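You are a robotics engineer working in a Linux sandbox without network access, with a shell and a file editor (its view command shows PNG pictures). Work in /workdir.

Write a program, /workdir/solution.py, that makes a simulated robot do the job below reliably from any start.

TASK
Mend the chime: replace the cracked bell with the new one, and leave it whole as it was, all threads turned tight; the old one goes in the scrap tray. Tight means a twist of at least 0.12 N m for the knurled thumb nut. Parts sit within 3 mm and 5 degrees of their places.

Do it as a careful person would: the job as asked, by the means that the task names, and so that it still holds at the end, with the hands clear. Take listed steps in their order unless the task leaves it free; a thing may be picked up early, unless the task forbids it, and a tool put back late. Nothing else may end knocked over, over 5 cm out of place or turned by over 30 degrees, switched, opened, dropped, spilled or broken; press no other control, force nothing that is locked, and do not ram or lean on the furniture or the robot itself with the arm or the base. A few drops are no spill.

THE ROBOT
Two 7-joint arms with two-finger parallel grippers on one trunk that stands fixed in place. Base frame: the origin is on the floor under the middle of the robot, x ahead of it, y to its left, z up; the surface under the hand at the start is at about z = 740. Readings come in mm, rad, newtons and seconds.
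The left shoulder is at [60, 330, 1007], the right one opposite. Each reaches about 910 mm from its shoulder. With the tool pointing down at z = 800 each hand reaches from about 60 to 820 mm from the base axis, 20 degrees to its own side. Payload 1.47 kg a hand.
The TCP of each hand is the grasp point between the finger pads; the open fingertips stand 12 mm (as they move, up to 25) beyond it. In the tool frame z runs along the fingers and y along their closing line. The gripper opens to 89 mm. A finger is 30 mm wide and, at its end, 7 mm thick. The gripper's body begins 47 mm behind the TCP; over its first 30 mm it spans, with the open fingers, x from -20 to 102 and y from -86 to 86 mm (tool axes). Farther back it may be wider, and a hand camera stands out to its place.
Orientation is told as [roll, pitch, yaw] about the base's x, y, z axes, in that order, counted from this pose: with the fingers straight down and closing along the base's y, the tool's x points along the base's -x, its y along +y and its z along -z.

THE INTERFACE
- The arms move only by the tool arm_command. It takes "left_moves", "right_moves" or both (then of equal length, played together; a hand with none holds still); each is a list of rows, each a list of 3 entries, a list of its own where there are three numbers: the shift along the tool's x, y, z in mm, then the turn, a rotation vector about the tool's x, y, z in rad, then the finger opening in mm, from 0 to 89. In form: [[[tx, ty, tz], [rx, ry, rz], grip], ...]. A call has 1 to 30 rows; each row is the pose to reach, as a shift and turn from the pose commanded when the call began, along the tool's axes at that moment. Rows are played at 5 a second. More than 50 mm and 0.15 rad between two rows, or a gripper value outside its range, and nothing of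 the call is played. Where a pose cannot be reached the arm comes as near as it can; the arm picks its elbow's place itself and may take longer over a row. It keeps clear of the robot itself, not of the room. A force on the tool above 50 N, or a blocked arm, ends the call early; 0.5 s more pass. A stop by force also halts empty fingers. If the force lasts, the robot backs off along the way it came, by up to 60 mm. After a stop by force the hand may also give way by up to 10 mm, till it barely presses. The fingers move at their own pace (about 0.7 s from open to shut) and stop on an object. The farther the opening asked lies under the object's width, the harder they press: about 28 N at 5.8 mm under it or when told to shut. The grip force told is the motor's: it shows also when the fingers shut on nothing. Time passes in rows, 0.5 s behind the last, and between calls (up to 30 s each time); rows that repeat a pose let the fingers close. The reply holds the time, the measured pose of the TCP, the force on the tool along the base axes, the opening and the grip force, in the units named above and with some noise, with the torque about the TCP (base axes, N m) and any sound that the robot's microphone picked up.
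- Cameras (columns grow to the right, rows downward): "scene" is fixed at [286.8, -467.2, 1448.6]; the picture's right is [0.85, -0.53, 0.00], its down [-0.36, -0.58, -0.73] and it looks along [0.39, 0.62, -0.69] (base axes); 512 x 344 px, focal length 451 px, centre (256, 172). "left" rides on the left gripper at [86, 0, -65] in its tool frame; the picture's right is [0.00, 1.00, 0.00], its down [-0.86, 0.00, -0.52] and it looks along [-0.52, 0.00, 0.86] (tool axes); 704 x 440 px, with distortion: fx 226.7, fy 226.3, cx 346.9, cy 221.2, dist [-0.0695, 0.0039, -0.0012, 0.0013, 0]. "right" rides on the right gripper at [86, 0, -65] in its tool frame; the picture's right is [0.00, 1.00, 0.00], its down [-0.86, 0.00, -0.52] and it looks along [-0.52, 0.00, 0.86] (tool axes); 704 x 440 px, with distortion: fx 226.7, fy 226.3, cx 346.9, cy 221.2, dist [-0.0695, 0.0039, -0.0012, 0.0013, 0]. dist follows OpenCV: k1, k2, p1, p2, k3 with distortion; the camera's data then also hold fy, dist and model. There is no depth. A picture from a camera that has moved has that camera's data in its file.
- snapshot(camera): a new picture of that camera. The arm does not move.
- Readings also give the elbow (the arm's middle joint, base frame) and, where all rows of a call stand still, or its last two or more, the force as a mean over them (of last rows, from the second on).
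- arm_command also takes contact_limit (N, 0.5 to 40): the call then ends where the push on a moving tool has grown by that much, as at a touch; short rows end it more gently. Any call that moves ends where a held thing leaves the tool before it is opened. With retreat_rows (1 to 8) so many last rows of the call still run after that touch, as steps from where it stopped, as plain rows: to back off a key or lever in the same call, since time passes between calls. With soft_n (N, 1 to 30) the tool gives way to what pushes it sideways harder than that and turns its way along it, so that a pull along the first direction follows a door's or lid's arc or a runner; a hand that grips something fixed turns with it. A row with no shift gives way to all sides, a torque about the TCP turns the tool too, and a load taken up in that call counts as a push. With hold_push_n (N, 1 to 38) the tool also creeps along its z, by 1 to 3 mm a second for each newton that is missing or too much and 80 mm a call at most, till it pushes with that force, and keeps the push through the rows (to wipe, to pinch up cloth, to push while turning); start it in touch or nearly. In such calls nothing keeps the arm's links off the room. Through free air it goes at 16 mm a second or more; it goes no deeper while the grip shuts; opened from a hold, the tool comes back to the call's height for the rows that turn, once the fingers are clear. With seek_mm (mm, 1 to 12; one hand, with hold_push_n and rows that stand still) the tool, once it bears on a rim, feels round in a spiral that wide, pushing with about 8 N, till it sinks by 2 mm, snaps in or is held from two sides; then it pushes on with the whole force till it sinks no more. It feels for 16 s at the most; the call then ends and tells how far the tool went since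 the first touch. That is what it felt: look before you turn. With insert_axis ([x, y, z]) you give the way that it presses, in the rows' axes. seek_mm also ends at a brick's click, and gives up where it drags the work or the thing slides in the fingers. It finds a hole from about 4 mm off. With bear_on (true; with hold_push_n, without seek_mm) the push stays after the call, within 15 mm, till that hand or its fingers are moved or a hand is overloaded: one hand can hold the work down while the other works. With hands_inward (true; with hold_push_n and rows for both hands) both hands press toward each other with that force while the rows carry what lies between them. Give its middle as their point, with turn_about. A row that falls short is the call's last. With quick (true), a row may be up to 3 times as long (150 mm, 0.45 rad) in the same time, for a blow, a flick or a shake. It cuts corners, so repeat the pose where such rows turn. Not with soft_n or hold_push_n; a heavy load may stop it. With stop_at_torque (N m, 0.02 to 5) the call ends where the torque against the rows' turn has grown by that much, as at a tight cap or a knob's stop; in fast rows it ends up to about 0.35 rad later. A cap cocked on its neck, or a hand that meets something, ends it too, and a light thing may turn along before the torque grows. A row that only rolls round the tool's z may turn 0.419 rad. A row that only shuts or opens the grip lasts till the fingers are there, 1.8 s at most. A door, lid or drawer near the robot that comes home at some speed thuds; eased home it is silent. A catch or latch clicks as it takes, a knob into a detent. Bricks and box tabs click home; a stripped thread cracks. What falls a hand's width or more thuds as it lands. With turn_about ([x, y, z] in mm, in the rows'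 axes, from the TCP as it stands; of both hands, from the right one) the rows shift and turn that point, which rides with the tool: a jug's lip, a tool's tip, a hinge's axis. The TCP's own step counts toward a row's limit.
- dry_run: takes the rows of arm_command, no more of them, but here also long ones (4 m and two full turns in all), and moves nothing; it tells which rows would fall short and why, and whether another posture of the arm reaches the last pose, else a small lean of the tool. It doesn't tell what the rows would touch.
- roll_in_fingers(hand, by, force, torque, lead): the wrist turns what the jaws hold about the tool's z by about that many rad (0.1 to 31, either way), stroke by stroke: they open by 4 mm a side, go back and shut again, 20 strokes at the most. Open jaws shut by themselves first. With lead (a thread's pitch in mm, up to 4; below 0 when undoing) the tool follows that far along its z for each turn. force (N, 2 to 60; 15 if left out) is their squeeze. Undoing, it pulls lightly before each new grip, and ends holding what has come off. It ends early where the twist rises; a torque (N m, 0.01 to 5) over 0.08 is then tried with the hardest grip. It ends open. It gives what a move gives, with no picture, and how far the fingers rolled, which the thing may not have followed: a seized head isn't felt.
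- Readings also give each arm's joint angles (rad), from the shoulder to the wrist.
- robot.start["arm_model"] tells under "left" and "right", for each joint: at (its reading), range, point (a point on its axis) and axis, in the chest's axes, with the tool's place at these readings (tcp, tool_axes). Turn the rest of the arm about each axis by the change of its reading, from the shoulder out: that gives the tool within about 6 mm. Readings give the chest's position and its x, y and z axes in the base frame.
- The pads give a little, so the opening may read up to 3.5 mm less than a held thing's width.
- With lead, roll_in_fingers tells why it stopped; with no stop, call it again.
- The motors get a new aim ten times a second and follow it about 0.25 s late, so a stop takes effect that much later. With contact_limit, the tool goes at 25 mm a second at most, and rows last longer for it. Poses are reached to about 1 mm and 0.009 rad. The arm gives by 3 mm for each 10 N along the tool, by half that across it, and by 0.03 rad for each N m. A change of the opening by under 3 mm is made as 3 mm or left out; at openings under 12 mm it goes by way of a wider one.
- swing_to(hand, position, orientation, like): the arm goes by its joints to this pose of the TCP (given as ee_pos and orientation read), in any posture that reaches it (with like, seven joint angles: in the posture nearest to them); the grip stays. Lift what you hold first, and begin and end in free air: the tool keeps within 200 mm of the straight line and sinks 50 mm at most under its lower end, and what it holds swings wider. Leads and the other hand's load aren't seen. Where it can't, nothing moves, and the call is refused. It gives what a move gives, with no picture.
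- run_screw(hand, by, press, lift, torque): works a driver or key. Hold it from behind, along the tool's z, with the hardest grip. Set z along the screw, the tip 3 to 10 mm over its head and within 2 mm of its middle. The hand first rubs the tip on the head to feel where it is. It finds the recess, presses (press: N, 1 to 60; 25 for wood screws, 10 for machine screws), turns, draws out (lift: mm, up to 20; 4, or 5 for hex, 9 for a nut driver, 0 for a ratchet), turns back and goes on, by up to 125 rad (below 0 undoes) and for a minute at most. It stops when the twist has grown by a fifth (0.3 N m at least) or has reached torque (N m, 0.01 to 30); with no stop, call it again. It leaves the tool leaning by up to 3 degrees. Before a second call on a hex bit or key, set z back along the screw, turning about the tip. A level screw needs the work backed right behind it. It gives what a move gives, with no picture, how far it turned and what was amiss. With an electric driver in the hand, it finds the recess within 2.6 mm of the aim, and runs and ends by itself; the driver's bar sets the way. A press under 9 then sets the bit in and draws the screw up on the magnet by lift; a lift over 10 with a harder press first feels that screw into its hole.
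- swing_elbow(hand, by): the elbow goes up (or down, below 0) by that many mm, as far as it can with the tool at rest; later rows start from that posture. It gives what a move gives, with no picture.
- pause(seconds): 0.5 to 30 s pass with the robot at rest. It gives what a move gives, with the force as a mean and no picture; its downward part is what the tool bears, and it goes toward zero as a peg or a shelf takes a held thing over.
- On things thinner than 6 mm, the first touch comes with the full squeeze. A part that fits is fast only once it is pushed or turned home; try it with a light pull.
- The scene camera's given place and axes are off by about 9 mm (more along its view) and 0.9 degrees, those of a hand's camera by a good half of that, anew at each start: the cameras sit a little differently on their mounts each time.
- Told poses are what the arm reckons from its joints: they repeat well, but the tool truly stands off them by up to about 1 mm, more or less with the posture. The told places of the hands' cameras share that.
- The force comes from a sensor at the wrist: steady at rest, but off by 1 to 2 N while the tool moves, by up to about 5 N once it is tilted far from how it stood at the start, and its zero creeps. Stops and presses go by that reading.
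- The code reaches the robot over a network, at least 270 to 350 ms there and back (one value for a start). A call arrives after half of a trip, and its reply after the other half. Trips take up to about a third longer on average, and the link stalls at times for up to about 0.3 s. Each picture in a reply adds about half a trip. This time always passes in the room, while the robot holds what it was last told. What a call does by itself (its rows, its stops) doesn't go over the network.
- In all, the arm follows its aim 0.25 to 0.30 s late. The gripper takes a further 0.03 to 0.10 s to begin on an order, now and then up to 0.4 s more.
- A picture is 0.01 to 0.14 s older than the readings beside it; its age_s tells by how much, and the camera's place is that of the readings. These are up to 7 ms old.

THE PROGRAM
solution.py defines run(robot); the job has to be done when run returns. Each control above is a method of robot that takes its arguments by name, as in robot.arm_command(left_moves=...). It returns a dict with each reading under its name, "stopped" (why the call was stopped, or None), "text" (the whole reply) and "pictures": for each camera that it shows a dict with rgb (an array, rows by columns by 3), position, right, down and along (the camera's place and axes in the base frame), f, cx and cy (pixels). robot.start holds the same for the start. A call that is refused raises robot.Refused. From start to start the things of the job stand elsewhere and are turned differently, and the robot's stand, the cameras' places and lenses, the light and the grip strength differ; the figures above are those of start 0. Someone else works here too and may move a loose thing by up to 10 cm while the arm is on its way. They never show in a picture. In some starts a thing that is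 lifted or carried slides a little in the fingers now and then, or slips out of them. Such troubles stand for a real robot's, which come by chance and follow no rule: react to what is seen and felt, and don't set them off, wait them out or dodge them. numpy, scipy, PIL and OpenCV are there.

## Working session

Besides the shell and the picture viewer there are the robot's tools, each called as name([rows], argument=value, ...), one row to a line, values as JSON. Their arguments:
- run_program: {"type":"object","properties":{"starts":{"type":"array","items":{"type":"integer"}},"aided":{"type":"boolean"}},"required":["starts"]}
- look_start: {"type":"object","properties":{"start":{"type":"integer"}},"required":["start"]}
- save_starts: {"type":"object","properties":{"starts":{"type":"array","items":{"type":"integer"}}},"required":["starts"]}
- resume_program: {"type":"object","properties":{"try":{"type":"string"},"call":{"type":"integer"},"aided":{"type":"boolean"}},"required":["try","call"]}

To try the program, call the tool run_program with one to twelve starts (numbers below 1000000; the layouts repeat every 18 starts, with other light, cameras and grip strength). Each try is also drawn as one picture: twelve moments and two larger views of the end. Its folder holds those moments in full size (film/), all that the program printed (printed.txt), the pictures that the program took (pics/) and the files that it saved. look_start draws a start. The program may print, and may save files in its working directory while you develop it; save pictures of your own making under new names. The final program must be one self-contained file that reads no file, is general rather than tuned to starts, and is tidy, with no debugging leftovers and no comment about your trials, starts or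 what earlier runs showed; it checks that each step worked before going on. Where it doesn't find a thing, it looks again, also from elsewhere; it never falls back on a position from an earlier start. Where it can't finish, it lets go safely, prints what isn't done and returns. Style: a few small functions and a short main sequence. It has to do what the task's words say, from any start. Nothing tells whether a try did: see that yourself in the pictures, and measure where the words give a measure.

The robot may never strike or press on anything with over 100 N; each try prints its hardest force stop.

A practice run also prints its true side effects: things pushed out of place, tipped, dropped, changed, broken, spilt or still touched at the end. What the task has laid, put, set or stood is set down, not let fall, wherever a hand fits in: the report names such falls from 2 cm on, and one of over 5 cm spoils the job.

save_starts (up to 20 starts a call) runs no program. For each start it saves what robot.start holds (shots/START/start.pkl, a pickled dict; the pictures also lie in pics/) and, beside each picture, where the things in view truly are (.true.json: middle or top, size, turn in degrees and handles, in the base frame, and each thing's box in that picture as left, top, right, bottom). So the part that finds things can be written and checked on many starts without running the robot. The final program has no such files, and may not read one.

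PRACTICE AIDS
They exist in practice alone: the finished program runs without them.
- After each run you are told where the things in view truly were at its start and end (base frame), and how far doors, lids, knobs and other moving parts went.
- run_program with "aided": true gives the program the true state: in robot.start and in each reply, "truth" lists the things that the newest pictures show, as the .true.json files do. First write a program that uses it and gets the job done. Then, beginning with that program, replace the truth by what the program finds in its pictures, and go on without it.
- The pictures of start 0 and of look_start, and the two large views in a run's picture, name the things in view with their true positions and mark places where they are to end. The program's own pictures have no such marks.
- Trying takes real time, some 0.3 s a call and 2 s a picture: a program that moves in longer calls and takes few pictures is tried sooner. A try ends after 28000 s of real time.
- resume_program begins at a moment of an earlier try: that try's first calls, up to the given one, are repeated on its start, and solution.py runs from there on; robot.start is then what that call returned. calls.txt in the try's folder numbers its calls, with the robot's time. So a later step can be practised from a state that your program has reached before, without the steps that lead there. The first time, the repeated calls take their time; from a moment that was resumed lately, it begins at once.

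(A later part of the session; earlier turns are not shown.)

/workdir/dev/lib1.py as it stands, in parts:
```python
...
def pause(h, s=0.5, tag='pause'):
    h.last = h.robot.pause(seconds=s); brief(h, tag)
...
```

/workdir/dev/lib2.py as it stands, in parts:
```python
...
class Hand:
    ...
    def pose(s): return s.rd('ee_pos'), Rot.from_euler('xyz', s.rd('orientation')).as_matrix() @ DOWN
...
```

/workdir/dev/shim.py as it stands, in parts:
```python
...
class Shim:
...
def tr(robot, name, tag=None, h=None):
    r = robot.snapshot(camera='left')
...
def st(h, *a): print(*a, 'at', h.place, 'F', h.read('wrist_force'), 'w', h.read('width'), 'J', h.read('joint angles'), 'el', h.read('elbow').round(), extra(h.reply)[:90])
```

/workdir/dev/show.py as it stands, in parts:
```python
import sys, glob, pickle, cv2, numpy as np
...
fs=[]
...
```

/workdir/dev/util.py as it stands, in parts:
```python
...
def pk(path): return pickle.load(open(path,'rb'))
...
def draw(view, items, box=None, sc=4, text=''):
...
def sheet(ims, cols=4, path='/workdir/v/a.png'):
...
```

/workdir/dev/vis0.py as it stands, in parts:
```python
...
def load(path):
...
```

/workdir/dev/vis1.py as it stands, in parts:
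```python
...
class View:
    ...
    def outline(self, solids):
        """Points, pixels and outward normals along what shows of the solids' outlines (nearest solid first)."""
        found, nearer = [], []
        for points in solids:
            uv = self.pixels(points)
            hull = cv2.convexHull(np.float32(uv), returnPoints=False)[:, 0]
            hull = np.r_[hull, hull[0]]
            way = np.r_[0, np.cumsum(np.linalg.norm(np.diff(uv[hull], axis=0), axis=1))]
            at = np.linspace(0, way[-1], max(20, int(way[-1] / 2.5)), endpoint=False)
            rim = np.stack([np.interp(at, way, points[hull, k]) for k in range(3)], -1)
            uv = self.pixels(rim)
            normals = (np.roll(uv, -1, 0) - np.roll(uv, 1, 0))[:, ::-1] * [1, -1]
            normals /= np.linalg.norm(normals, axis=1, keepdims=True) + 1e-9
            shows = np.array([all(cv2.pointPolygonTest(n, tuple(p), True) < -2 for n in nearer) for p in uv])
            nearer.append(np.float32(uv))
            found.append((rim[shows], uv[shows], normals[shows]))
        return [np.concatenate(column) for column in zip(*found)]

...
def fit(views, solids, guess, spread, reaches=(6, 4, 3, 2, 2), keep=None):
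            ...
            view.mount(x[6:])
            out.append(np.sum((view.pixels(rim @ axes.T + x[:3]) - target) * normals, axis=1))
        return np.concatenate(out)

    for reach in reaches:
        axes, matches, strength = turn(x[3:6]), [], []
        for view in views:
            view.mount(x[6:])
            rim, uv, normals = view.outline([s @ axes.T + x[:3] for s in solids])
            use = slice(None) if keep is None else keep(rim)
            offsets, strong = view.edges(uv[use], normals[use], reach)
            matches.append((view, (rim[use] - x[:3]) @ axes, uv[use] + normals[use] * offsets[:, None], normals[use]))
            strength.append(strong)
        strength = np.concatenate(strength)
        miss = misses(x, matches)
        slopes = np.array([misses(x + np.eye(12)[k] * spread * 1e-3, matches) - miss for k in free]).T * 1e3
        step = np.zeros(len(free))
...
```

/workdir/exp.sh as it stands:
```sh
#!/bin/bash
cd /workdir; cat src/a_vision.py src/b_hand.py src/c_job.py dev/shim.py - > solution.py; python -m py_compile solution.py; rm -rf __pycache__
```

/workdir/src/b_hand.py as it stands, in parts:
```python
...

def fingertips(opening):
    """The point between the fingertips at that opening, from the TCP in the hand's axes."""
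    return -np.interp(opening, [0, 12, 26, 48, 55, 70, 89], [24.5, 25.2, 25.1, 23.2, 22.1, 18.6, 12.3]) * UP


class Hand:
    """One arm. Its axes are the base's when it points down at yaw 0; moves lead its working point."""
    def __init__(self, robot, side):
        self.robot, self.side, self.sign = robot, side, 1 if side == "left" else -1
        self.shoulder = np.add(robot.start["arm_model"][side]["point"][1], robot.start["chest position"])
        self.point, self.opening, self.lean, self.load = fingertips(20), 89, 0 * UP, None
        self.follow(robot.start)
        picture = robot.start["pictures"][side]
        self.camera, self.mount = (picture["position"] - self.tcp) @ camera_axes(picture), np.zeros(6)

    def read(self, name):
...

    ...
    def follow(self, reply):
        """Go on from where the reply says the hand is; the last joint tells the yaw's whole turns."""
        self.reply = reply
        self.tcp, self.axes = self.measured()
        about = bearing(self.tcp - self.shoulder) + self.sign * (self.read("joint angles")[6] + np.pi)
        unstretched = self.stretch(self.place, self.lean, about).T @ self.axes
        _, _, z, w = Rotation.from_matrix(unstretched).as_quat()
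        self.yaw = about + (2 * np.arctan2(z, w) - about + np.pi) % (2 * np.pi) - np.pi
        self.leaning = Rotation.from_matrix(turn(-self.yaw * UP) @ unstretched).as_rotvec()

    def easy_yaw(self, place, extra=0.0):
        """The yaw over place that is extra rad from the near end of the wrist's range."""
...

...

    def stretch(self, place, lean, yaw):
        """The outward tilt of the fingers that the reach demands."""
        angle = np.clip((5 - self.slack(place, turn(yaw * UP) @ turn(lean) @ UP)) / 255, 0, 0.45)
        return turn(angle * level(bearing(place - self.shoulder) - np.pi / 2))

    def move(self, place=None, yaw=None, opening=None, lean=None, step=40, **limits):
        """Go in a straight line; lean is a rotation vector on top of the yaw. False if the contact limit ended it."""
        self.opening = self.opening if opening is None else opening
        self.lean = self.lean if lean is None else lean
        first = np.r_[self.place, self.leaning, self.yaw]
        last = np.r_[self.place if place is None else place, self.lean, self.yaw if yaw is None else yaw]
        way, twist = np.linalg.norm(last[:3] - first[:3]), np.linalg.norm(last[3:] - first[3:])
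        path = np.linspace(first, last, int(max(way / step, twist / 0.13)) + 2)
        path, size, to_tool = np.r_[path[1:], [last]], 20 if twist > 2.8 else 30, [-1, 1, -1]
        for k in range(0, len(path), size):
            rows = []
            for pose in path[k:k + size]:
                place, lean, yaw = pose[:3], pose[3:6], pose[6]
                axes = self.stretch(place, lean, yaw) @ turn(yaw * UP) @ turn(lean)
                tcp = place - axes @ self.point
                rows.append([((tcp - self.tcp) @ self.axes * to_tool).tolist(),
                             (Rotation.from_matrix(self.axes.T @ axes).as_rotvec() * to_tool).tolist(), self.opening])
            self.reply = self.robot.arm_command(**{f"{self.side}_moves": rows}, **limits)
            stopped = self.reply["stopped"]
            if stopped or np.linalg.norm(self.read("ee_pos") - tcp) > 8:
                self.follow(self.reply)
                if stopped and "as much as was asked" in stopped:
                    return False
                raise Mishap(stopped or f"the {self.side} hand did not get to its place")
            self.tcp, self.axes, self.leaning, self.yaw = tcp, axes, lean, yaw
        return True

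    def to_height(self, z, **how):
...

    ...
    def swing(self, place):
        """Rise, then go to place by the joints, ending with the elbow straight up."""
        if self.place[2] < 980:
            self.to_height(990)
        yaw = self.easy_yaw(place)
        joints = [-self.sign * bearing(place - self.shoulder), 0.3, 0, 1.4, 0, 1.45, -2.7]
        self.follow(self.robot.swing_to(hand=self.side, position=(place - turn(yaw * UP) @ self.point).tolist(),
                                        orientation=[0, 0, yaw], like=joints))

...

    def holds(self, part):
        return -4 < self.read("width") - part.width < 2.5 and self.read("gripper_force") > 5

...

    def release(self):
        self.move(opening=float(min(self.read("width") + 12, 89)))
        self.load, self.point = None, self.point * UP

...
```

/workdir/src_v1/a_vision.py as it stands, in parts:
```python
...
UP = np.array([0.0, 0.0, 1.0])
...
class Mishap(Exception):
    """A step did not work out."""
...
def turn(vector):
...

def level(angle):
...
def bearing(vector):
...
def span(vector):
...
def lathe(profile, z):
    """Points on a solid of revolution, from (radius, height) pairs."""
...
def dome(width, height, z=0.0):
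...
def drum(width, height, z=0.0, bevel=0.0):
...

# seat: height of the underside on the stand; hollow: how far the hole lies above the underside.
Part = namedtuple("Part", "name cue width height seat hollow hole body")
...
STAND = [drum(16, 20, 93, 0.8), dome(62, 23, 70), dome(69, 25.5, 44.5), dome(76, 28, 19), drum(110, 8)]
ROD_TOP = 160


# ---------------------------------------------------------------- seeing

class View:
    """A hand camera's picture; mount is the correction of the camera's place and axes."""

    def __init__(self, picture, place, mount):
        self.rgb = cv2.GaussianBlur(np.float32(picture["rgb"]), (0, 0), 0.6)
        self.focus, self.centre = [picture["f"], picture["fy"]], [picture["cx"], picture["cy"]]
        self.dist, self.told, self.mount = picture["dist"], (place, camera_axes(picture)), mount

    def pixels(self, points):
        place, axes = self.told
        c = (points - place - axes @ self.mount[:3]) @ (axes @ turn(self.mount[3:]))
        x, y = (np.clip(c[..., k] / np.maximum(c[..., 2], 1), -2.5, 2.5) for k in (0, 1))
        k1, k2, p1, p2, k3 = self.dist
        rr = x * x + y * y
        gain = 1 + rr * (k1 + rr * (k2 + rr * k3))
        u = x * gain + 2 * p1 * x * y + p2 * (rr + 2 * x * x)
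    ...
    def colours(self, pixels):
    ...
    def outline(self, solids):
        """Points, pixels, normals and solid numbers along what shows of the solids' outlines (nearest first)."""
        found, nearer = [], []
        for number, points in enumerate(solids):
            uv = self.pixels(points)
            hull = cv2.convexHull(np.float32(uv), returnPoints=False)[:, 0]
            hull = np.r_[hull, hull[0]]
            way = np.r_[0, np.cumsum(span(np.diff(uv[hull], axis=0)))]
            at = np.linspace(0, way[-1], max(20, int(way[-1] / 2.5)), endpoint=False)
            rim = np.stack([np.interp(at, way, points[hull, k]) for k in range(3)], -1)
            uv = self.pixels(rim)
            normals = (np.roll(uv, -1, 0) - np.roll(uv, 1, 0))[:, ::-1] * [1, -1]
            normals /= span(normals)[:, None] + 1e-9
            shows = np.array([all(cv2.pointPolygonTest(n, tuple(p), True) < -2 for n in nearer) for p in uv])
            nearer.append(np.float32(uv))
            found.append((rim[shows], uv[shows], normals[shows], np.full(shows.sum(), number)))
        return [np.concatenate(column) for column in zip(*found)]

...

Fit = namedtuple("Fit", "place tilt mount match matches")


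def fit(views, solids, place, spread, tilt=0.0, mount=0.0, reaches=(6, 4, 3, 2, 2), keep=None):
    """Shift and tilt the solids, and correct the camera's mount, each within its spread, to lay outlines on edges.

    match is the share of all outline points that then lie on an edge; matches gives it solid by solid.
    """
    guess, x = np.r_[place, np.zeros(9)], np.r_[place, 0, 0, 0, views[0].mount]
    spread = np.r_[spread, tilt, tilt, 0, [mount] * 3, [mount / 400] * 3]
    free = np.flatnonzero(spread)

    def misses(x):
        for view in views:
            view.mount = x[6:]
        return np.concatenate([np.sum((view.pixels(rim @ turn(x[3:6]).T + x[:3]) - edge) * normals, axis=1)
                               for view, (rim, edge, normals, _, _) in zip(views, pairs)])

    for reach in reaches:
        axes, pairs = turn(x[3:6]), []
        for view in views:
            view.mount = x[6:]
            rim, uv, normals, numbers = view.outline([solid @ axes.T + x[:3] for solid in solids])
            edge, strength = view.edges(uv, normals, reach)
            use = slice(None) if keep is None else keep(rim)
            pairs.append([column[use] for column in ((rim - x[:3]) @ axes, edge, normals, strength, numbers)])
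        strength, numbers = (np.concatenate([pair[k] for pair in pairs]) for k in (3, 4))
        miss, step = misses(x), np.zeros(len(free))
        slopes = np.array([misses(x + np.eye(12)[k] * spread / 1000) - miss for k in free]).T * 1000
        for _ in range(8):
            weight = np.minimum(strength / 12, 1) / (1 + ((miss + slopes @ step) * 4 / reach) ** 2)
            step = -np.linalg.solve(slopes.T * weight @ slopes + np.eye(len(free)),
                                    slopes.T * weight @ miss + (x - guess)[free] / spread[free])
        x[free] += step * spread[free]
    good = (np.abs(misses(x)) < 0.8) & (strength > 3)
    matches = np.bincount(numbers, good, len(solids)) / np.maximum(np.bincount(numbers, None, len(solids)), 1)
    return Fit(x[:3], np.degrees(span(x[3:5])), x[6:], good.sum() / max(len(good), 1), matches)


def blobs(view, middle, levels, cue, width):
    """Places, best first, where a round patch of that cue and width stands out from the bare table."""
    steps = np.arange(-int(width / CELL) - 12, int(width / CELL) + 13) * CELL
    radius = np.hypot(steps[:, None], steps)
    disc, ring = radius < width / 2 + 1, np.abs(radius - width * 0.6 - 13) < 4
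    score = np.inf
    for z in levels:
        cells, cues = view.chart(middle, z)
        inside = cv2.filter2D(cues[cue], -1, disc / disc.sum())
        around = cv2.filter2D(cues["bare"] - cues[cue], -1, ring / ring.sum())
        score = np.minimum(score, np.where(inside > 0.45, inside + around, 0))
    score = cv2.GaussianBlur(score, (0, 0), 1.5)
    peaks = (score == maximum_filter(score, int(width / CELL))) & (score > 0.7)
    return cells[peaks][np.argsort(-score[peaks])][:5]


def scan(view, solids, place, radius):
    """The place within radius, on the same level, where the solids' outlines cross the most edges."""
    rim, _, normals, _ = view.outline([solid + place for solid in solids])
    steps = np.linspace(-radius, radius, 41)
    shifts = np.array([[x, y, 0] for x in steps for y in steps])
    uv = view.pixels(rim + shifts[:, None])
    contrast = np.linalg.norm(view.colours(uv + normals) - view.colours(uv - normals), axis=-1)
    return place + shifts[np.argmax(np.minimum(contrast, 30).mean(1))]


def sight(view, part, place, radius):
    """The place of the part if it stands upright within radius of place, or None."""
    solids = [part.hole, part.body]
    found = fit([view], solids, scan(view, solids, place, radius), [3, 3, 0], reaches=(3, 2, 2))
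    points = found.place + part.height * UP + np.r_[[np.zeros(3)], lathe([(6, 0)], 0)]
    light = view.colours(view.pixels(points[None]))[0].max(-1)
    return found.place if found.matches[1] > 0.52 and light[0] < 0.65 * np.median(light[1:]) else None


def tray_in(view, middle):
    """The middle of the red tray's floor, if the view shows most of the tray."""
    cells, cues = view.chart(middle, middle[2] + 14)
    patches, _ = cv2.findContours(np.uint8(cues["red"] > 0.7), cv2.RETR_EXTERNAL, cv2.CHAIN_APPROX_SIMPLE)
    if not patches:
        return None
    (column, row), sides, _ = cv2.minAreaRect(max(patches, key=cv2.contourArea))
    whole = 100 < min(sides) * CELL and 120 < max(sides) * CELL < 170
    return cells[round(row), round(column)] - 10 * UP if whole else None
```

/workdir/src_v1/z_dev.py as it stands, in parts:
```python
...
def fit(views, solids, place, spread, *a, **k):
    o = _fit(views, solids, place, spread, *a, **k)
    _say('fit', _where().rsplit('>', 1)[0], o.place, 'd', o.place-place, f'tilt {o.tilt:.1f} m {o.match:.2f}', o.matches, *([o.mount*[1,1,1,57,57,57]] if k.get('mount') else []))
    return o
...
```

```bash
cd /workdir && ls runs/021* && cat runs/021*/printed.txt | head -60; sed -n '/^def extra/,$p' solution.py
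```

```text
calls.txt
film
film.png
pics
printed.txt
solution.py
bell [566.0, -20.0, 751.0] 180
L meet [([620.0, -70.0, 969.0], 90, 0.0, [930.0, 1007.0])] [ 2.57  1.56 -2.14] at [620.  -60.  969.5] F [-0.1 -0.2 -0.8] w 54.0 J [-0.46  0.97  1.01  1.69  1.18  0.85 -2.3 ] el [ 310.  403. 1150.] 
R pre [ 1.57 -0.    0.  ] at [ 620.  -120.   969.5] F [-0.7 -1.4 -0.6] w 70.9 J [-1.08  1.9   1.67  1.82 -0.44  0.89 -2.92] el [ 237. -552.  917.] 
True
R shut [0.0, -0.2, -0.5] at [620.  -60.  969.5] F [ 0.2 -1.2 -0.9] w 54.3 J [-0.97  1.89  1.66  1.84 -0.47  0.76 -2.91] el [ 261. -531.  919.] 
L back [([620.0, -70.0, 969.0], 90, 0.0, [930.0, 1007.0])] at [620.    0.  969.5] F [ 0.1 -0.1 -0.1] w 65.5 J [-0.57  0.91  0.97  1.74  1.15  0.96 -2.29] el [ 294.  428. 1163.] 
L home at [ 620.09  309.82 1034.1 ] F [ 0.  -0.2  0. ] w 65.5 J [ 0.02  0.29  0.02  1.45 -0.01  1.4  -2.69] el [ 194.  326. 1273.] 
R over [([600.0, 29.0, 921.0], 0)] at [600.   30.  912.5] F [-0.1  0.4 -0.2] w 54.3 J [-0.01  0.96  1.13  1.15 -0.84  1.49 -2.31] el [ 313. -284. 1158.] 
R down at [600.45  30.31 741.5 ] F [0.  0.3 0.4] w 54.3 J [-0.03  1.15  1.    1.32 -0.98  1.18 -2.23] el [ 340. -293. 1100.] stopped in row 6 (right hand): the force on the tool changed by as much as was asked; the 
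[([600.0, 30.0, 751.0], 0)]
def extra(r): return ' '.join(l for l in r['text'].split('\n') if not l.startswith(('left_', 'right_', 'chest', 'time', 'left joints', 'right joints')))[:170]
def tr(robot, name, tag=None, h=None):
    r = robot.snapshot(camera='left')
    if tag: pickle.dump(dict(r, reading=h.reply, mount=[h.mount], point=[h.point]), open(f'x_{tag}.pkl', 'wb'))
    return [(t['centre'], t['tilt'], t['yaw'], t['foot_top_z']) for t in r['truth'] if name in t['name']]
def st(h, *a): print(*a, 'at', h.place, 'F', h.read('wrist_force'), 'w', h.read('width'), 'J', h.read('joint angles'), 'el', h.read('elbow').round(), extra(h.reply)[:90])
def run(robot):
    robot = Shim(robot); h = Hand(robot, 'left'); r = Hand(robot, 'right'); T = 739.5; S = np.array([720, 90, T])
    meet = S + [-100, -150, 230]; done = 0
    for attempt in range(6):
      try:
        h.point = fingertips(55); h.to_height(T + 173); h.move(S + [-120, -60, 173], h.easy_yaw(S), 71, lean=0 * UP)
        (c, tilt, _, _), = tr(robot, 'new bell'); print('bell', c, tilt); p = np.r_[c[:2], T]
        h.move(p + 173 * UP, h.easy_yaw(p)); g = 10 if tilt > 90 else 1
        h.move(p + 40 * UP); h.move(p + g * UP, step=5, contact_limit=6)
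        h.shut_on(NEW_BELL)
        h.point = h.point + [0, 0, 11 if tilt > 90 else -1]
        h.to_height(T + 180, step=25)
        h.move(meet, np.pi / 2, lean=np.array([0, np.pi / 2, 0])); st(h, 'L meet', tr(robot, 'new bell'), h.read('orientation'))
        r.point = fingertips(55) + (-UP if tilt > 90 else 11 * UP)
        r.move(meet + [0, -60, 0], 0, 71, lean=np.array([np.pi / 2, 0, 0])); st(r, 'R pre', r.read('orientation'))
        print(r.move(meet, step=5, contact_limit=6))
        r.shut_on(NEW_BELL); st(r, 'R shut', r.reply['left_wrist_force'])
        h.release(); h.move(meet + [0, 60, 0]); st(h, 'L back', tr(robot, 'new bell'))
        h.move(S + [-100, 100, 260], h.easy_yaw(S), lean=0 * UP); h.swing(S + LEFT_HOME); st(h, 'L home')
        q = S + [-120, -60, 0]
        r.move(q + 173 * UP, r.easy_yaw(q), lean=0 * UP); st(r, 'R over', true(robot, 'new bell', 'right'))
        r.move(q + 40 * UP); r.to_height(T - 8, step=1.2, contact_limit=3); st(r, 'R down'); r.release(); r.to_height(T + 173); print(true(robot, 'new bell', 'right'))
        r.swing(RIGHT_HOME)
        if tilt > 90: return
      except Mishap as m:
        print('mishap', m); r.move(RIGHT_HOME, r.easy_yaw(RIGHT_HOME), lean=0 * UP)
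```

```bash
cd /workdir && python dev/show.py 2 1 0,0,704,440 'shots/3/pics/*scene.png' 'shots/3/pics/*left.png' 'shots/11/pics/*scene.png' 'shots/11/pics/*left.png' && python - <<'E'
import pickle,numpy as np
s=pickle.load(open('shots/0/start.pkl','rb'))
m=s['arm_model']
for side in m:
    if isinstance(m[side],dict):
        for k,v in m[side].items(): print(side,k,np.round(v,3).tolist())
E
```

```text
left at [0.508, -0.537, -0.049, 1.981, -0.026, 1.697, -2.68]
left range [[-3.054, 3.054], [-2.025, 2.059], [-3.054, 3.054], [-0.052, 3.159], [-3.054, 3.054], [-1.658, 3.107], [-3.054, 3.054]]
left point [[60.0, 330.0, 0.0], [60.0, 330.0, 0.0], [-70.9, 402.9, 251.8], [-30.2, 383.2, 278.6], [266.1, 237.7, 398.4], [266.1, 237.7, 398.4], [334.1, 203.8, 301.3]]
left axis [[0.0, 0.0, -1.0], [0.486, 0.874, 0.0], [0.447, -0.249, -0.86], [0.449, 0.893, -0.025], [-0.888, 0.443, -0.125], [0.446, 0.895, 0.0], [0.0, -0.0, 1.0]]Traceback (most recent call last):
  File "<stdin>", line 6, in <module>
    return _wrapfunc(a, 'round', decimals=decimals, out=out)
    return _wrapit(obj, method, *args, **kwds)
    result = getattr(arr, method)(*args, **kwds)
numpy._core._exceptions._UFuncOutputCastingError: Cannot cast ufunc 'multiply' output from dtype('float64') to dtype('bool') with casting rule 'same_kind'
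```

View /workdir/v/a.png

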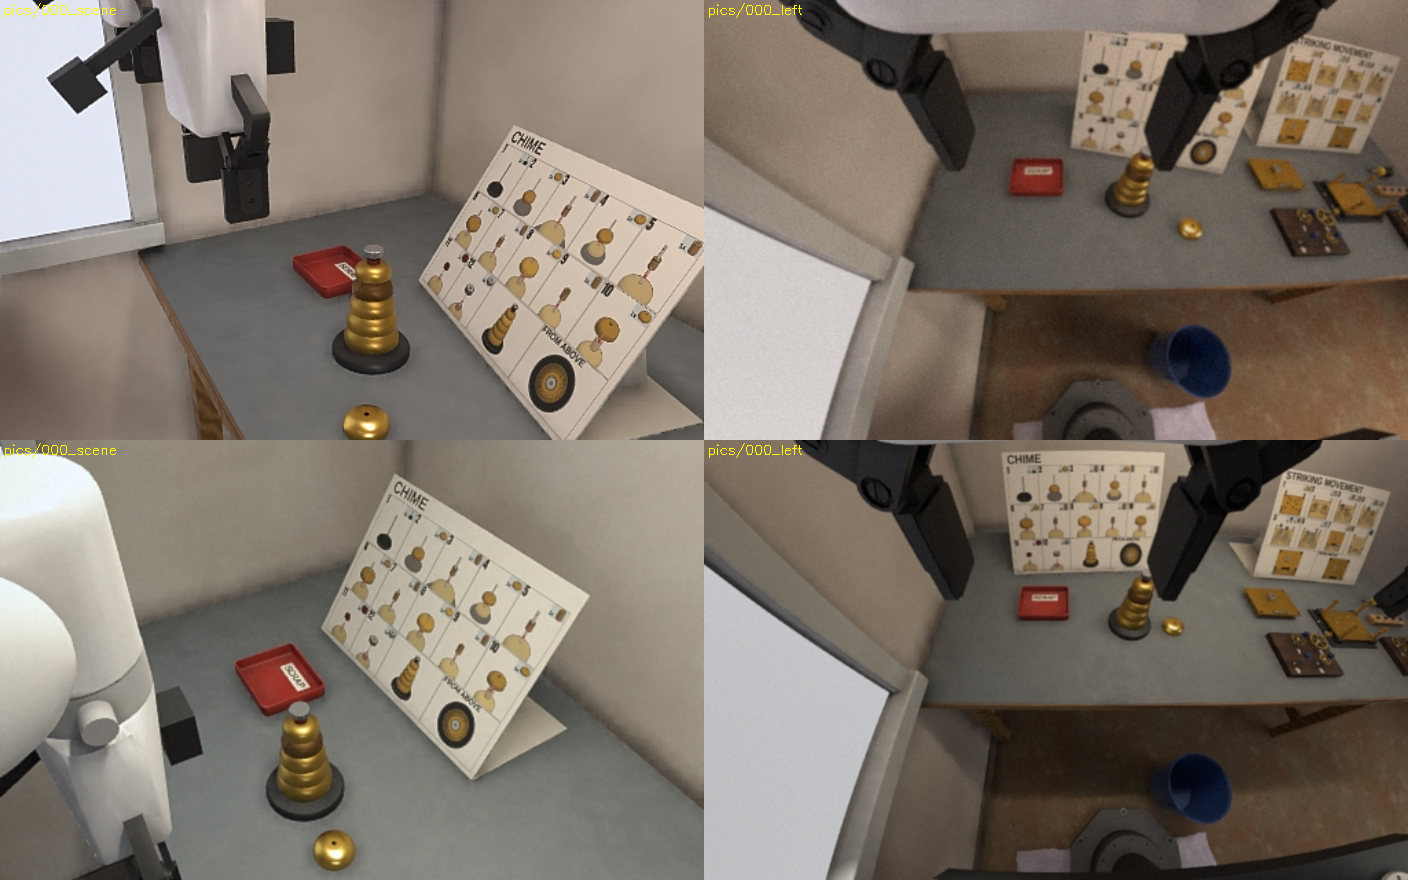

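```bash
cd /workdir && python - <<'E'
import re
p='src/a_vision.py'; s=open(p).read()
a=s.index('# seat: height of'); b=s.index('STAND = ')
s=s[:a]+'''# seat: height of the underside on the stand; hollow: how far the hole lies above the underside;
# foot: what shows of the underside, where that differs from the top.
Part = namedtuple("Part", "name cue width height seat hollow hole body foot")
HUB = 13
NUT = Part("thumb nut", "grey", 26, 13, 146.5, 0, drum(5.3, 0, 13), drum(26, 9.2, 3.8, 0.9), drum(HUB, 3.8))
COLLET = Part("collet", "red", 18, 7.4, 139, 0, drum(6.1, 0, 7.4), drum(18, 7.4, 0, 0.4), None)
SMALL_BELL = Part("smallest bell", "yellow", 48, 19, 120, 16, drum(6.1, 0, 18.7), dome(48, 19), drum(48, 0))
SPACER = Part("spacer", "yellow", 16, 20, 116, 0, drum(6.1, 0, 20), drum(16, 20, 0, 0.8), None)
NEW_BELL = Part("new bell", "yellow", 55, 21, 95, 18, drum(6.1, 0, 20.7), dome(55, 21), drum(55, 0))
OLD_BELL = NEW_BELL._replace(name="cracked bell")
'''+s[b:]
s=s.replace('''ROD_TOP = 160

''','''ROD_TOP = 160

# How a loose part rests: the point of the table under its middle, and the direction of its top.
Pose = namedtuple("Pose", "place top match")


def ways_to_rest(part):
    upside_down = [] if part.foot is None else [-UP]
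    on_its_side = [] if part.hollow else [level(a) for a in np.arange(8) * np.pi / 8]
    return [UP] + upside_down + on_its_side


def resting(part, top):
    """The part's solids, nearest first, as it rests on the origin with its top in that direction."""
    axes = turn(np.arccos(top[2]) * level(bearing(top) + np.pi / 2))
    solids = [part.hole if top[2] > 0 else part.foot, part.body] if top[2] else [part.body]
    middle = (part.height if top[2] else part.width) / 2 * UP
    return [(solid - part.height / 2 * UP) @ axes.T + middle for solid in solids]

''',1)
s=s.replace('"place tilt mount match matches"','"place tilt spin mount match matches"')
s=s.replace('tilt=0.0, mount=0.0,','tilt=0.0, spin=0.0, mount=0.0,').replace('tilt, tilt, 0, [mount]','tilt, tilt, spin, [mount]')
s=s.replace('np.degrees(span(x[3:5])), x[6:]','np.degrees(span(x[3:5])), x[5], x[6:]')
s=s.replace('Shift and tilt the solids','Shift and turn the solids')
a=s.index('def sight('); b=s.index('def tray_in')
s=s[:a]+'''def try_pose(view, part, top, place, radius):
    """The best pose within radius of place that has the part's top about in that direction."""
    solids = resting(part, top)
    found = fit([view], solids, scan(view, solids, place, radius), [3, 3, 0], spin=0 if top[2] else 0.2,
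                reaches=(3, 2, 2))
    points = found.place + part.height * UP + np.r_[[np.zeros(3)], lathe([(6, 0)], 0)]
    light = view.colours(view.pixels(points[None]))[0].max(-1)
    lacks_hole = top[2] > 0 and light[0] > 0.65 * np.median(light[1:])
    return Pose(found.place, turn(found.spin * UP) @ top, 0 if lacks_hole else found.match)


def sight(view, part, place, radius):
    """How the part rests within radius of place, or None if it is not there."""
    best = max((try_pose(view, part, top, place, radius) for top in ways_to_rest(part)), key=lambda pose: pose.match)
    return best if best.match > 0.52 else None


'''+s[b:]
open(p,'w').write(s)

p='src/b_hand.py'; s=open(p).read()
s=s.replace('''self.point, self.opening, self.lean, self.load = fingertips(20), 89, 0 * UP, None
''','''self.point, self.opening, self.lean = fingertips(20), 89, NO_LEAN
        self.load = self.grip = None
''')
s=s.replace('''def fingertips(opening):''','''NO_LEAN = np.zeros(3)


def fingertips(opening):''')
s=s.replace('self.stretch(self.place, self.lean, about).T','self.stretch(self.place, self.lean).T')
s=s.replace('Rotation.from_matrix(turn(-self.yaw * UP) @ unstretched)','Rotation.from_matrix(unstretched @ turn(-self.yaw * UP))')
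s=s.replace('def stretch(self, place, lean, yaw):','def stretch(self, place, lean):').replace('turn(yaw * UP) @ turn(lean) @ UP','turn(lean) @ UP')
s=s.replace('self.stretch(place, lean, yaw) @ turn(yaw * UP) @ turn(lean)','self.stretch(place, lean) @ turn(lean) @ turn(yaw * UP)')
s=s.replace('lean is a rotation vector on top of the yaw.','lean is a rotation vector after the yaw.')
s=s.replace('''        yaw = self.easy_yaw(place)
        joints''','''        yaw, self.lean = self.easy_yaw(place), NO_LEAN
        joints''')
a=s.index('    def holds('); b=s.index('    def release')
s=s[:a]+'''    def holds(self):
        return -4 < self.read("width") - self.grip < 2.5 and self.read("gripper_force") > 5

    def shut_on(self, part, grip=None):
        opening, self.grip = self.opening, grip or part.width
        self.move(opening=0)
        if not self.holds():
            self.move(opening=max(opening, part.width + 16))
            raise Mishap(f"the fingers missed the {part.name}")
        self.load = part

'''+s[b:]
open(p,'w').write(s)
E
./exp.sh <<'E'
def tpose(robot, name, T, cam='left'):
    ts = [t for t in robot.snapshot(camera=cam)['truth'] if name in t['name']]
    return ts
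def pics(robot, h, name, p, tag, extra=0.0):
    for H in (173, 90, 35):
        h.move(p + H * UP, h.easy_yaw(p, extra), lean=NO_LEAN); h.reply = robot.pause(seconds=0.5); t = tr(robot, name, f'{tag}_{H}', h)
    print(tag, t)
def near(robot, name, p):
    ts = tr(robot, name); ts.sort(key=lambda t: span(np.array(t[0]) - p)); return ts[0]
def run(robot):
    robot = Shim(robot); h = Hand(robot, 'left'); r = Hand(robot, 'right'); T = 739.5; S = np.array([720, 90, T])
    h.mount = pickle.load(open('/workdir/runs/016_start52/s055_' + [f for f in __import__('os').listdir('/workdir/runs/016_start52') if f.startswith('s055')][0][5:], 'rb'))['mount'][0]
    # nut: upright -> flipped by the hand-over run backwards is not possible, so tip it twice
    def pick(part, p, yaw, off, tips=1, grip=None):
        h.point = fingertips(grip or part.width) + [off, 0, 0]
        h.to_height(T + 173); h.move(p + 173 * UP, yaw, part.width + 16, lean=NO_LEAN); h.move(p + 35 * UP); h.move(p + tips * UP, step=5, contact_limit=6)
        h.shut_on(part, grip); st(h, 'shut'); h.point = h.point - tips * UP
    def tip(part, q, lam):
        h.to_height(T + 60, step=25); yaw = h.easy_yaw(q, np.pi - 0.45)
        h.move(q + 173 * UP, yaw); h.move(q + 40 * UP, lean=lam * level(yaw + np.pi / 2))
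        h.to_height(T - 8, step=1.2, contact_limit=3); st(h, 'down'); h.release(); h.to_height(T + 100); h.move(q + 173 * UP, lean=NO_LEAN)
    q = S + [-110, 30, 0]; q2 = S + [-130, -30, 0]
    for attempt in range(3):
      try:
        h.to_height(T + 173); h.move(S + [-100, 150, 200], h.easy_yaw(S), lean=NO_LEAN)
        c = near(robot, 'spacer', np.array([602, 257, 750])); print('spacer', c); p = np.r_[c[0][:2], T]
        pick(SPACER, p, h.easy_yaw(p), 5); tip(SPACER, q, 1.15)
        c = near(robot, 'spacer', q); print('spacer', c); p = np.r_[c[0][:2], T]
        h.point = fingertips(16); h.move(opening=32)
        pics(robot, h, 'spacer', p, 'spa'); h.to_height(T + 173); pics(robot, h, 'spacer', p, 'spb', 0.9); h.to_height(T + 173); pics(robot, h, 'spacer', p, 'spc', 1.6)
        break
      except Mishap as m: print('mishap', m); h.load = None
    for attempt in range(3):
      try:
        h.to_height(T + 173); h.move(S + [-100, 150, 200], h.easy_yaw(S), lean=NO_LEAN)
        c = near(robot, 'nut', S); print('nut', c); p = np.r_[c[0][:2], T]
        h.point = fingertips(26); h.move(opening=42); pics(robot, h, 'nut', p, 'nutup')
        q = S + [-110, 130, 0]
        pick(NUT, p, h.easy_yaw(p), 5); tip(NUT, q, 1.3)
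        c = near(robot, 'nut', q); print('nut', c); p = np.r_[c[0][:2], T]
        h.point = fingertips(26); h.move(opening=42); pics(robot, h, 'nut', p, 'nuta'); h.to_height(T + 173); pics(robot, h, 'nut', p, 'nutb', 1.2)
        break
      except Mishap as m: print('mishap', m); h.load = None
E
```

```text
(no output)
```

resume_program(try="016_start52", call=232, aided=true)

```text
start 52: the program ran to its end; ended at 759 s after 95 calls; force stops 0; side effects: none; picture: runs/022_start52/film.png
truly, at the start (base frame, mm): largest bell middle [720.0, 90.0, 773.0], turned -90.0 degrees; second largest bell middle [720.0, 90.0, 797.0], turned -90.0 degrees; middle bell middle [720.0, 90.0, 821.0], turned -90.0 degrees; new bell middle [621.0, -126.0, 751.0], turned 3.0 degrees; smallest bell middle [720.0, 90.0, 869.0], turned -90.0 degrees; red fibre collet middle [720.0, 90.0, 883.0], turned -90.0 degrees; knurled thumb nut middle [720.0, 90.0, 893.0], turned -90.0 degrees; cracked bell middle [720.0, 90.0, 845.0], turned -90.0 degrees; scrap top [780.0, 310.0, 744.0], turned -90.0 degrees
truly, at the end (base frame, mm): largest bell middle [720.0, 90.0, 773.0], turned -90.0 degrees; second largest bell middle [720.0, 90.0, 797.0], turned -90.0 degrees; middle bell middle [720.0, 90.0, 821.0], turned -90.0 degrees; boxwood spacer middle [720.0, 90.0, 843.0], turned -90.0 degrees; new bell middle [566.0, -20.0, 751.0], turned -48.0 degrees; boxwood spacer middle [600.0, 119.0, 747.0], turned 75.0 degrees; smallest bell middle [608.0, 171.0, 749.0], turned -87.0 degrees; knurled thumb nut middle [600.0, 222.0, 753.0], turned 78.0 degrees; cracked bell middle [783.0, 312.0, 755.0], turned -71.0 degrees; scrap top [780.0, 310.0,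 744.0], turned -90.0 degrees; bell stand middle [720.0, 90.0, 820.0], turned -90.0 degrees; scrap tray middle [780.0, 310.0, 752.0], turned -90.0 degrees; warning wheel middle [593.0, -368.0, 777.0], turned -90.0 degrees; great wheel middle [655.0, -403.0, 777.0], turned -90.0 degrees; front plate with pillars middle [720.0, -560.0, 782.0], turned -90.0 degrees; pin wheel middle [655.0, -333.0, 777.0], turned -90.0 degrees
spacer ([602.0, 257.0, 750.0], 0, -78.0, [740.0, 760.0])
shut at [602.  257.  740.5] F [ 0.1 -0.5  0.7] w 16.0 J [ 0.04  0.54  0.1   1.94 -0.08  0.67 -2.63] el [ 254.  316. 1232.] 
down at [610.01 118.62 748.05] F [ 0.2 -0.1  0.8] w 15.6 J [ 0.11  0.95  0.28  2.31  0.01 -1.24 -0.25] el [ 325.  287. 1136.] stopped in row 29 (left hand): the force on the tool changed by as much as was asked; the 
spacer ([600.0, 119.0, 747.0], 90, 75.0, [737.0, 758.0])
spa [([720.0, 90.0, 843.0], 0, -90.0, [833.0, 853.0]), ([600.0, 119.0, 747.0], 90, 75.0, [737.0, 758.0])]
spb [([720.0, 90.0, 843.0], 0, -90.0, [833.0, 853.0]), ([600.0, 119.0, 747.0], 90, 75.0, [737.0, 758.0])]
spc [([720.0, 90.0, 843.0], 0, -90.0, [833.0, 853.0]), ([600.0, 119.0, 747.0], 90, 75.0, [737.0, 758.0])]
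nut ([651.0, 220.0, 746.0], 0, -44.0, [740.0, 753.0])
nutup [([651.0, 220.0, 746.0], 0, -44.0, [740.0, 753.0])]
shut at [651.  220.  740.5] F [-0.2  0.1  0.3] w 26.0 J [ 0.2   0.68 -0.02  1.68  0.02  0.78 -2.7 ] el [ 281.  286. 1201.] 
down at [609.69 220.28 752.35] F [-0.7 -0.4  0.4] w 25.6 J [-0.42  1.22  0.6   2.34 -0.17 -1.48 -0.63] el [ 337.  421. 1068.] stopped in row 25 (left hand): the force on the tool changed by as much as was asked; the 
nut ([600.0, 222.0, 753.0], 90, 78.0, [735.0, 771.0])
nuta [([600.0, 222.0, 753.0], 90, 78.0, [735.0, 771.0])]
nutb [([600.0, 222.0, 753.0], 90, 78.0, [735.0, 771.0])]
```

```bash
cd /workdir && cat > dev/t9.py <<'E'
import sys,time; sys.path.insert(0,'/workdir/dev')
from util import *
exec(open('/workdir/src/a_vision.py').read())
CAM=None
def view_of(f):
    d=pk(f); side=list(d['pictures'])[0]; p=d['pictures'][side]
    v=View(p,np.array(p['position'],float),d['mount'][0 if side=='left' else 1]); v.picture=p; return v,d
def show(f,part,place,radius=8):
    v,d=view_of(f); t=time.time()
    ps=[try_pose(v,part,top,place,radius) for top in ways_to_rest(part)]
    b=max(ps,key=lambda p:p.match)
    print(f.split('/')[-1],' '.join(f'{p.match:.2f}' for p in ps),'->',b.place,b.top,round(np.degrees(bearing(b.top))),f'{time.time()-t:.2f}s')
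    _,uv,_,_=v.outline([s+b.place for s in resting(part,b.top)])
    c=v.pixels(b.place+8*UP); w=45
    return draw(v,[(uv,(0,255,0))],box=np.r_[c-w,c+w].astype(int).clip(0),sc=3,text=f.split('/')[-1][:-4])
if __name__=='__main__':
    ims=[]
    for tag,part,p in [('spa',SPACER,(600,119)),('spb',SPACER,(600,119)),('spc',SPACER,(600,119)),('nutup',NUT,(651,220)),('nuta',NUT,(600,222)),('nutb',NUT,(600,222))]:
        for H in (173,90,35): ims.append(show(f'/workdir/runs/022_start52/x_{tag}_{H}.pkl',part,np.r_[p,739.5]))
    sheet(ims,6)
E
python dev/t9.py
```

```text
x_spa_173.pkl 0.00 0.79 0.71 0.67 0.71 0.38 0.38 0.46 0.62 -> [598.3  118.89 739.5 ] [ 0.99 -0.13  0.  ] -8 0.06s
x_spa_90.pkl 0.00 0.45 0.58 0.58 0.52 0.44 0.38 0.42 0.85 -> [598.97 119.   739.5 ] [-0.96  0.29  0.  ] 163 0.07s
x_spa_35.pkl 0.00 0.72 0.65 0.60 0.58 0.40 0.35 0.56 1.00 -> [598.64 119.18 739.5 ] [-0.96  0.26  0.  ] 165 0.08s
x_spb_173.pkl 0.00 0.46 0.71 0.62 0.75 0.46 0.50 0.50 0.58 -> [599.29 115.21 739.5 ] [0.36 0.93 0.  ] 69 0.05s
x_spb_90.pkl 0.00 0.81 0.52 0.48 0.70 0.61 0.42 0.53 0.62 -> [598.83 119.88 739.5 ] [ 0.97 -0.26  0.  ] -15 0.07s
x_spb_35.pkl 0.00 0.79 0.55 0.57 0.52 0.59 0.48 0.47 0.84 -> [598.36 120.01 739.5 ] [-0.96  0.28  0.  ] 164 0.08s
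x_spc_173.pkl 0.00 0.58 0.42 0.50 0.54 0.71 0.46 0.46 0.46 -> [598.1  115.69 739.5 ] [0.06 1.   0.  ] 87 0.06s
x_spc_90.pkl 0.00 0.56 0.47 0.42 0.73 0.76 0.52 0.48 0.59 -> [598.53 115.36 739.5 ] [0.13 0.99 0.  ] 83 0.07s
x_spc_35.pkl 0.00 0.79 0.58 0.48 0.60 0.50 0.57 0.51 0.86 -> [598.37 119.89 739.5 ] [-0.96  0.28  0.  ] 164 0.08s
x_nutup_173.pkl 0.82 0.42 0.52 0.44 0.36 0.42 0.42 0.54 0.62 0.46 -> [649.89 219.85 739.5 ] [0. 0. 1.] 0 0.07s
x_nutup_90.pkl 0.69 0.34 0.50 0.33 0.46 0.44 0.52 0.44 0.47 0.54 -> [650.17 219.73 739.5 ] [0. 0. 1.] 0 0.08s
x_nutup_35.pkl 0.94 0.38 0.57 0.53 0.49 0.36 0.27 0.52 0.53 0.52 -> [650.44 220.06 739.5 ] [0. 0. 1.] 0 0.09s
x_nuta_173.pkl 0.00 0.38 0.80 0.64 0.76 0.67 0.62 0.50 0.42 0.58 -> [594.41 222.43 739.5 ] [ 0.98 -0.2   0.  ] -11 0.07s
x_nuta_90.pkl 0.00 0.59 0.57 0.61 0.63 0.53 0.67 0.58 0.50 0.53 -> [593.51 216.72 739.5 ] [0.04 1.   0.  ] 87 0.09s
x_nuta_35.pkl 0.00 0.54 0.90 0.50 0.49 0.53 0.39 0.45 0.60 0.65 -> [595.34 222.39 739.5 ] [ 0.98 -0.18  0.  ] -10 0.10s
x_nutb_173.pkl 0.00 0.54 0.52 0.54 0.46 0.60 0.44 0.60 0.62 0.46 -> [598.52 221.53 739.5 ] [-0.74  0.67  0.  ] 138 0.07s
x_nutb_90.pkl 0.00 0.60 0.59 0.45 0.44 0.54 0.50 0.40 0.62 0.42 -> [599.15 221.51 739.5 ] [-0.68  0.73  0.  ] 133 0.08s
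x_nutb_35.pkl 0.00 0.47 0.63 0.36 0.40 0.41 0.39 0.41 0.49 0.52 -> [593.61 223.41 739.5 ] [ 0.99 -0.11  0.  ] -7 0.10s
```

View /workdir/v/a.png

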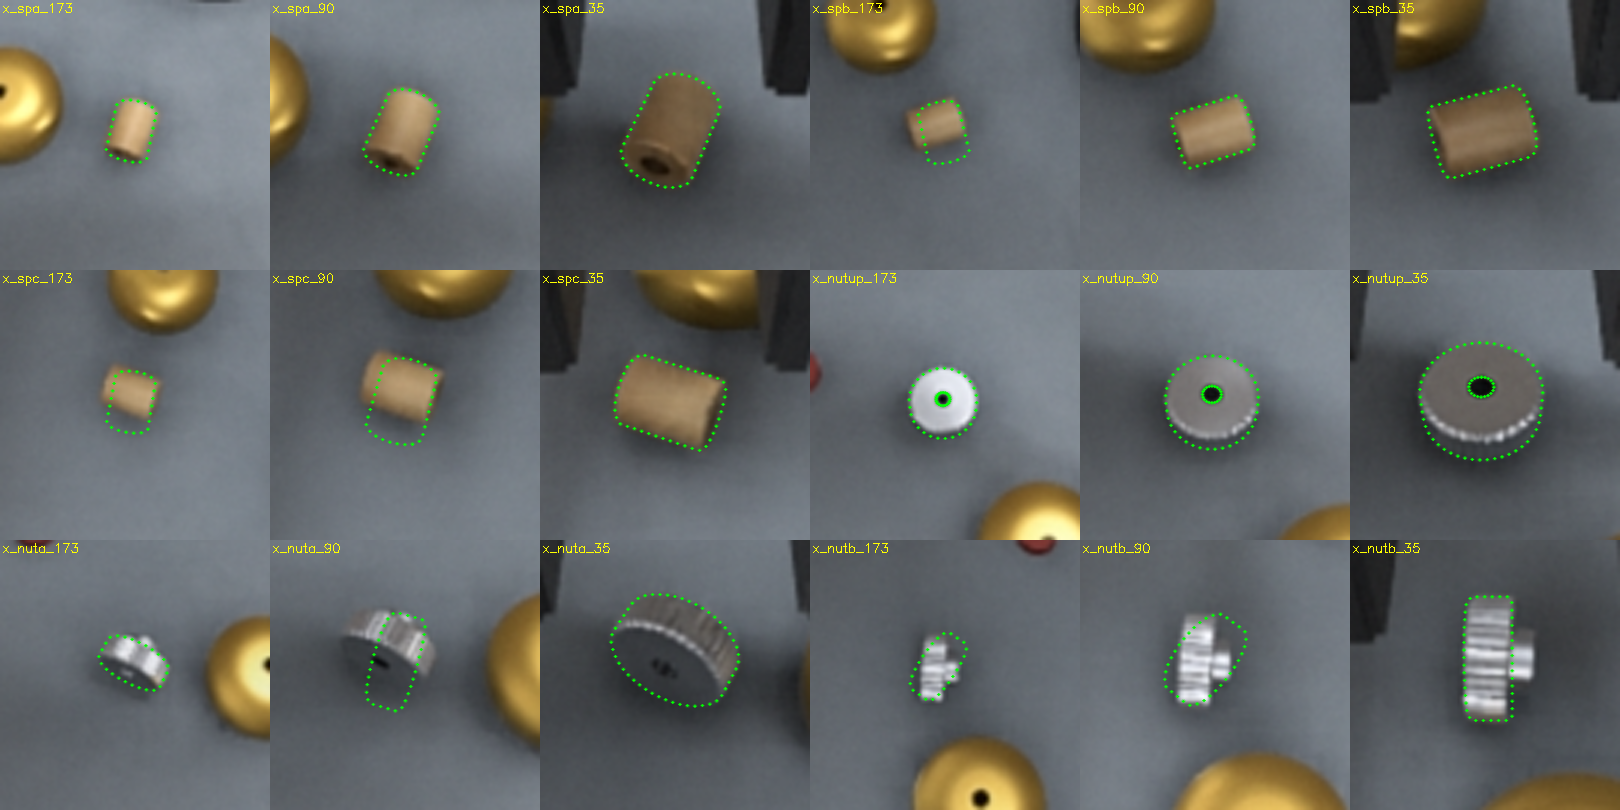

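```bash
cd /workdir && python - <<'E'
p='src/a_vision.py'; s=open(p).read()
s=s.replace('"place tilt spin mount match matches"','"place tilt spin mount match contrast"')
s=s.replace('''    match is the share of all outline points that then lie on an edge; matches gives it solid by solid.
''','''    match is the share of the outline points that then lie on an edge; contrast counts faint edges for less.
''')
a=s.index('    matches = np.bincount'); b=s.index('def blobs')
s=s[:a]+'''    contrast = np.mean(good * np.minimum(strength / 20, 1))
    return Fit(x[:3], np.degrees(span(x[3:5])), x[5], x[6:], good.mean(), contrast)


'''+s[b:]
s=s.replace('''            rim, uv, normals, numbers = view.outline(''','''            rim, uv, normals = view.outline(''')
s=s.replace("edge, normals, strength, numbers)])","edge, normals, strength)])")
s=s.replace("strength, numbers = (np.concatenate([pair[k] for pair in pairs]) for k in (3, 4))","strength = np.concatenate([pair[3] for pair in pairs])")
s=s.replace("(rim, edge, normals, _, _) in zip","(rim, edge, normals, _) in zip")
s=s.replace('"""Points, pixels, normals and solid numbers along','"""Points, pixels and normals along')
s=s.replace("for number, points in enumerate(solids):","for points in solids:").replace(", normals[shows], np.full(shows.sum(), number)))",", normals[shows]))")
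s=s.replace("rim, _, normals, _ = view.outline","rim, _, normals = view.outline")
s=s.replace("0 if lacks_hole else found.match)","0 if lacks_hole else found.contrast)")
s=s.replace('HUB = 13','HUB = 10')
open(p,'w').write(s)
E
sed -i 's/_,uv,_,_=v.outline/_,uv,_=v.outline/' dev/t9.py; sed -i 's/, o.matches, /, f"c {o.contrast:.2f}", /' src/z_dev.py; python dev/t9.py; ls runs/016_start52 | tr '\n' ' '
```

```text
x_spa_173.pkl 0.00 0.77 0.55 0.45 0.52 0.27 0.30 0.46 0.62 -> [598.3  118.89 739.5 ] [ 0.99 -0.13  0.  ] -8 0.06s
x_spa_90.pkl 0.00 0.37 0.37 0.37 0.33 0.33 0.27 0.36 0.73 -> [598.97 119.   739.5 ] [-0.96  0.29  0.  ] 163 0.07s
x_spa_35.pkl 0.00 0.39 0.34 0.35 0.33 0.25 0.25 0.34 0.72 -> [598.64 119.18 739.5 ] [-0.96  0.26  0.  ] 165 0.08s
x_spb_173.pkl 0.00 0.43 0.50 0.35 0.49 0.25 0.40 0.41 0.58 -> [599.39 121.13 739.5 ] [-0.92  0.39  0.  ] 157 0.06s
x_spb_90.pkl 0.00 0.77 0.32 0.30 0.43 0.32 0.25 0.46 0.60 -> [598.83 119.88 739.5 ] [ 0.97 -0.26  0.  ] -15 0.07s
x_spb_35.pkl 0.00 0.66 0.29 0.30 0.31 0.32 0.24 0.32 0.69 -> [598.36 120.01 739.5 ] [-0.96  0.28  0.  ] 164 0.08s
x_spc_173.pkl 0.00 0.56 0.33 0.34 0.34 0.44 0.30 0.36 0.46 -> [597.07 119.78 739.5 ] [ 1.   -0.06  0.  ] -4 0.05s
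x_spc_90.pkl 0.00 0.55 0.34 0.29 0.44 0.48 0.36 0.40 0.59 -> [597.14 120.46 739.5 ] [-0.97  0.26  0.  ] 165 0.07s
x_spc_35.pkl 0.00 0.70 0.33 0.31 0.37 0.35 0.31 0.27 0.77 -> [598.37 119.89 739.5 ] [-0.96  0.28  0.  ] 164 0.08s
x_nutup_173.pkl 0.80 0.40 0.41 0.31 0.33 0.38 0.36 0.46 0.52 0.39 -> [649.89 219.85 739.5 ] [0. 0. 1.] 0 0.07s
x_nutup_90.pkl 0.63 0.43 0.44 0.33 0.39 0.29 0.39 0.33 0.32 0.37 -> [650.17 219.73 739.5 ] [0. 0. 1.] 0 0.08s
x_nutup_35.pkl 0.70 0.29 0.45 0.44 0.42 0.33 0.25 0.25 0.33 0.40 -> [650.44 220.06 739.5 ] [0. 0. 1.] 0 0.11s
x_nuta_173.pkl 0.00 0.40 0.63 0.49 0.55 0.42 0.50 0.38 0.35 0.47 -> [594.41 222.43 739.5 ] [ 0.98 -0.2   0.  ] -11 0.07s
x_nuta_90.pkl 0.00 0.34 0.39 0.42 0.44 0.38 0.45 0.43 0.36 0.40 -> [593.51 216.72 739.5 ] [0.04 1.   0.  ] 87 0.08s
x_nuta_35.pkl 0.00 0.33 0.49 0.26 0.28 0.26 0.20 0.24 0.29 0.39 -> [595.34 222.39 739.5 ] [ 0.98 -0.18  0.  ] -10 0.10s
x_nutb_173.pkl 0.00 0.30 0.50 0.42 0.40 0.39 0.40 0.48 0.53 0.42 -> [598.52 221.53 739.5 ] [-0.74  0.67  0.  ] 138 0.07s
x_nutb_90.pkl 0.00 0.49 0.59 0.35 0.39 0.41 0.40 0.31 0.35 0.34 -> [593.78 224.54 739.5 ] [ 0.99 -0.12  0.  ] -7 0.09s
x_nutb_35.pkl 0.00 0.39 0.62 0.26 0.34 0.29 0.27 0.38 0.37 0.47 -> [593.61 223.41 739.5 ] [ 0.99 -0.11  0.  ] -7 0.10s
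calls.txt film film.png log.txt pics printed.txt s001_find_stand.pkl s002_calibrate.pkl s003_calibrate.pkl s004_calibrate.pkl s005_calibrate.pkl s006_calibrate.pkl s007_over_stand.pkl s008_note_hold.pkl s009_park.pkl s010_set_down.pkl s011_over_stand.pkl s012_note_hold.pkl s013_park.pkl s014_search.pkl s015_grasp_yaw.pkl s016_pick_up.pkl s017_pick_up.pkl s018_pick_up.pkl s019_note_hold.pkl s020_park.pkl s021_set_down.pkl s022_over_stand.pkl s023_note_hold.pkl s024_park.pkl s025_set_down.pkl s026_over_stand.pkl s027_note_hold.pkl s028_park.pkl s029_set_down.pkl s030_over_stand.pkl s031_note_hold.pkl s032_search.pkl s033_set_down.pkl s034_search.pkl s035_calibrate.pkl s036_calibrate.pkl s037_calibrate.pkl s038_grasp_yaw.pkl s039_pick_up.pkl s040_pick_up.pkl s041_pick_up.pkl s042_note_hold.pkl s043_park.pkl s044_set_down.pkl s045_grasp_yaw.pkl s046_pick_up.pkl s047_pick_up.pkl s048_pick_up.pkl s049_note_hold.pkl s050_search.pkl s051_search.pkl s052_search.pkl s053_grasp_yaw.pkl s054_pick_up.pkl s055_search.pkl s056_search.pkl s057_search.pkl s058_grasp_yaw.pkl s059_pick_up.pkl s060_search.pkl s061_search.pkl s062_search.pkl s063_grasp_yaw.pkl s064_pick_up.pkl s065_search.pkl s066_search.pkl s067_search.pkl s068_grasp_yaw.pkl s069_pick_up.pkl s070_search.pkl s071_search.pkl s072_search.pkl s073_grasp_yaw.pkl s074_pick_up.pkl s075_search.pkl s076_search.pkl s077_search.pkl s078_grasp_yaw.pkl s079_pick_up.pkl s080_search.pkl s081_search.pkl s082_search.pkl s083_grasp_yaw.pkl s084_pick_up.pkl solution.py 
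```

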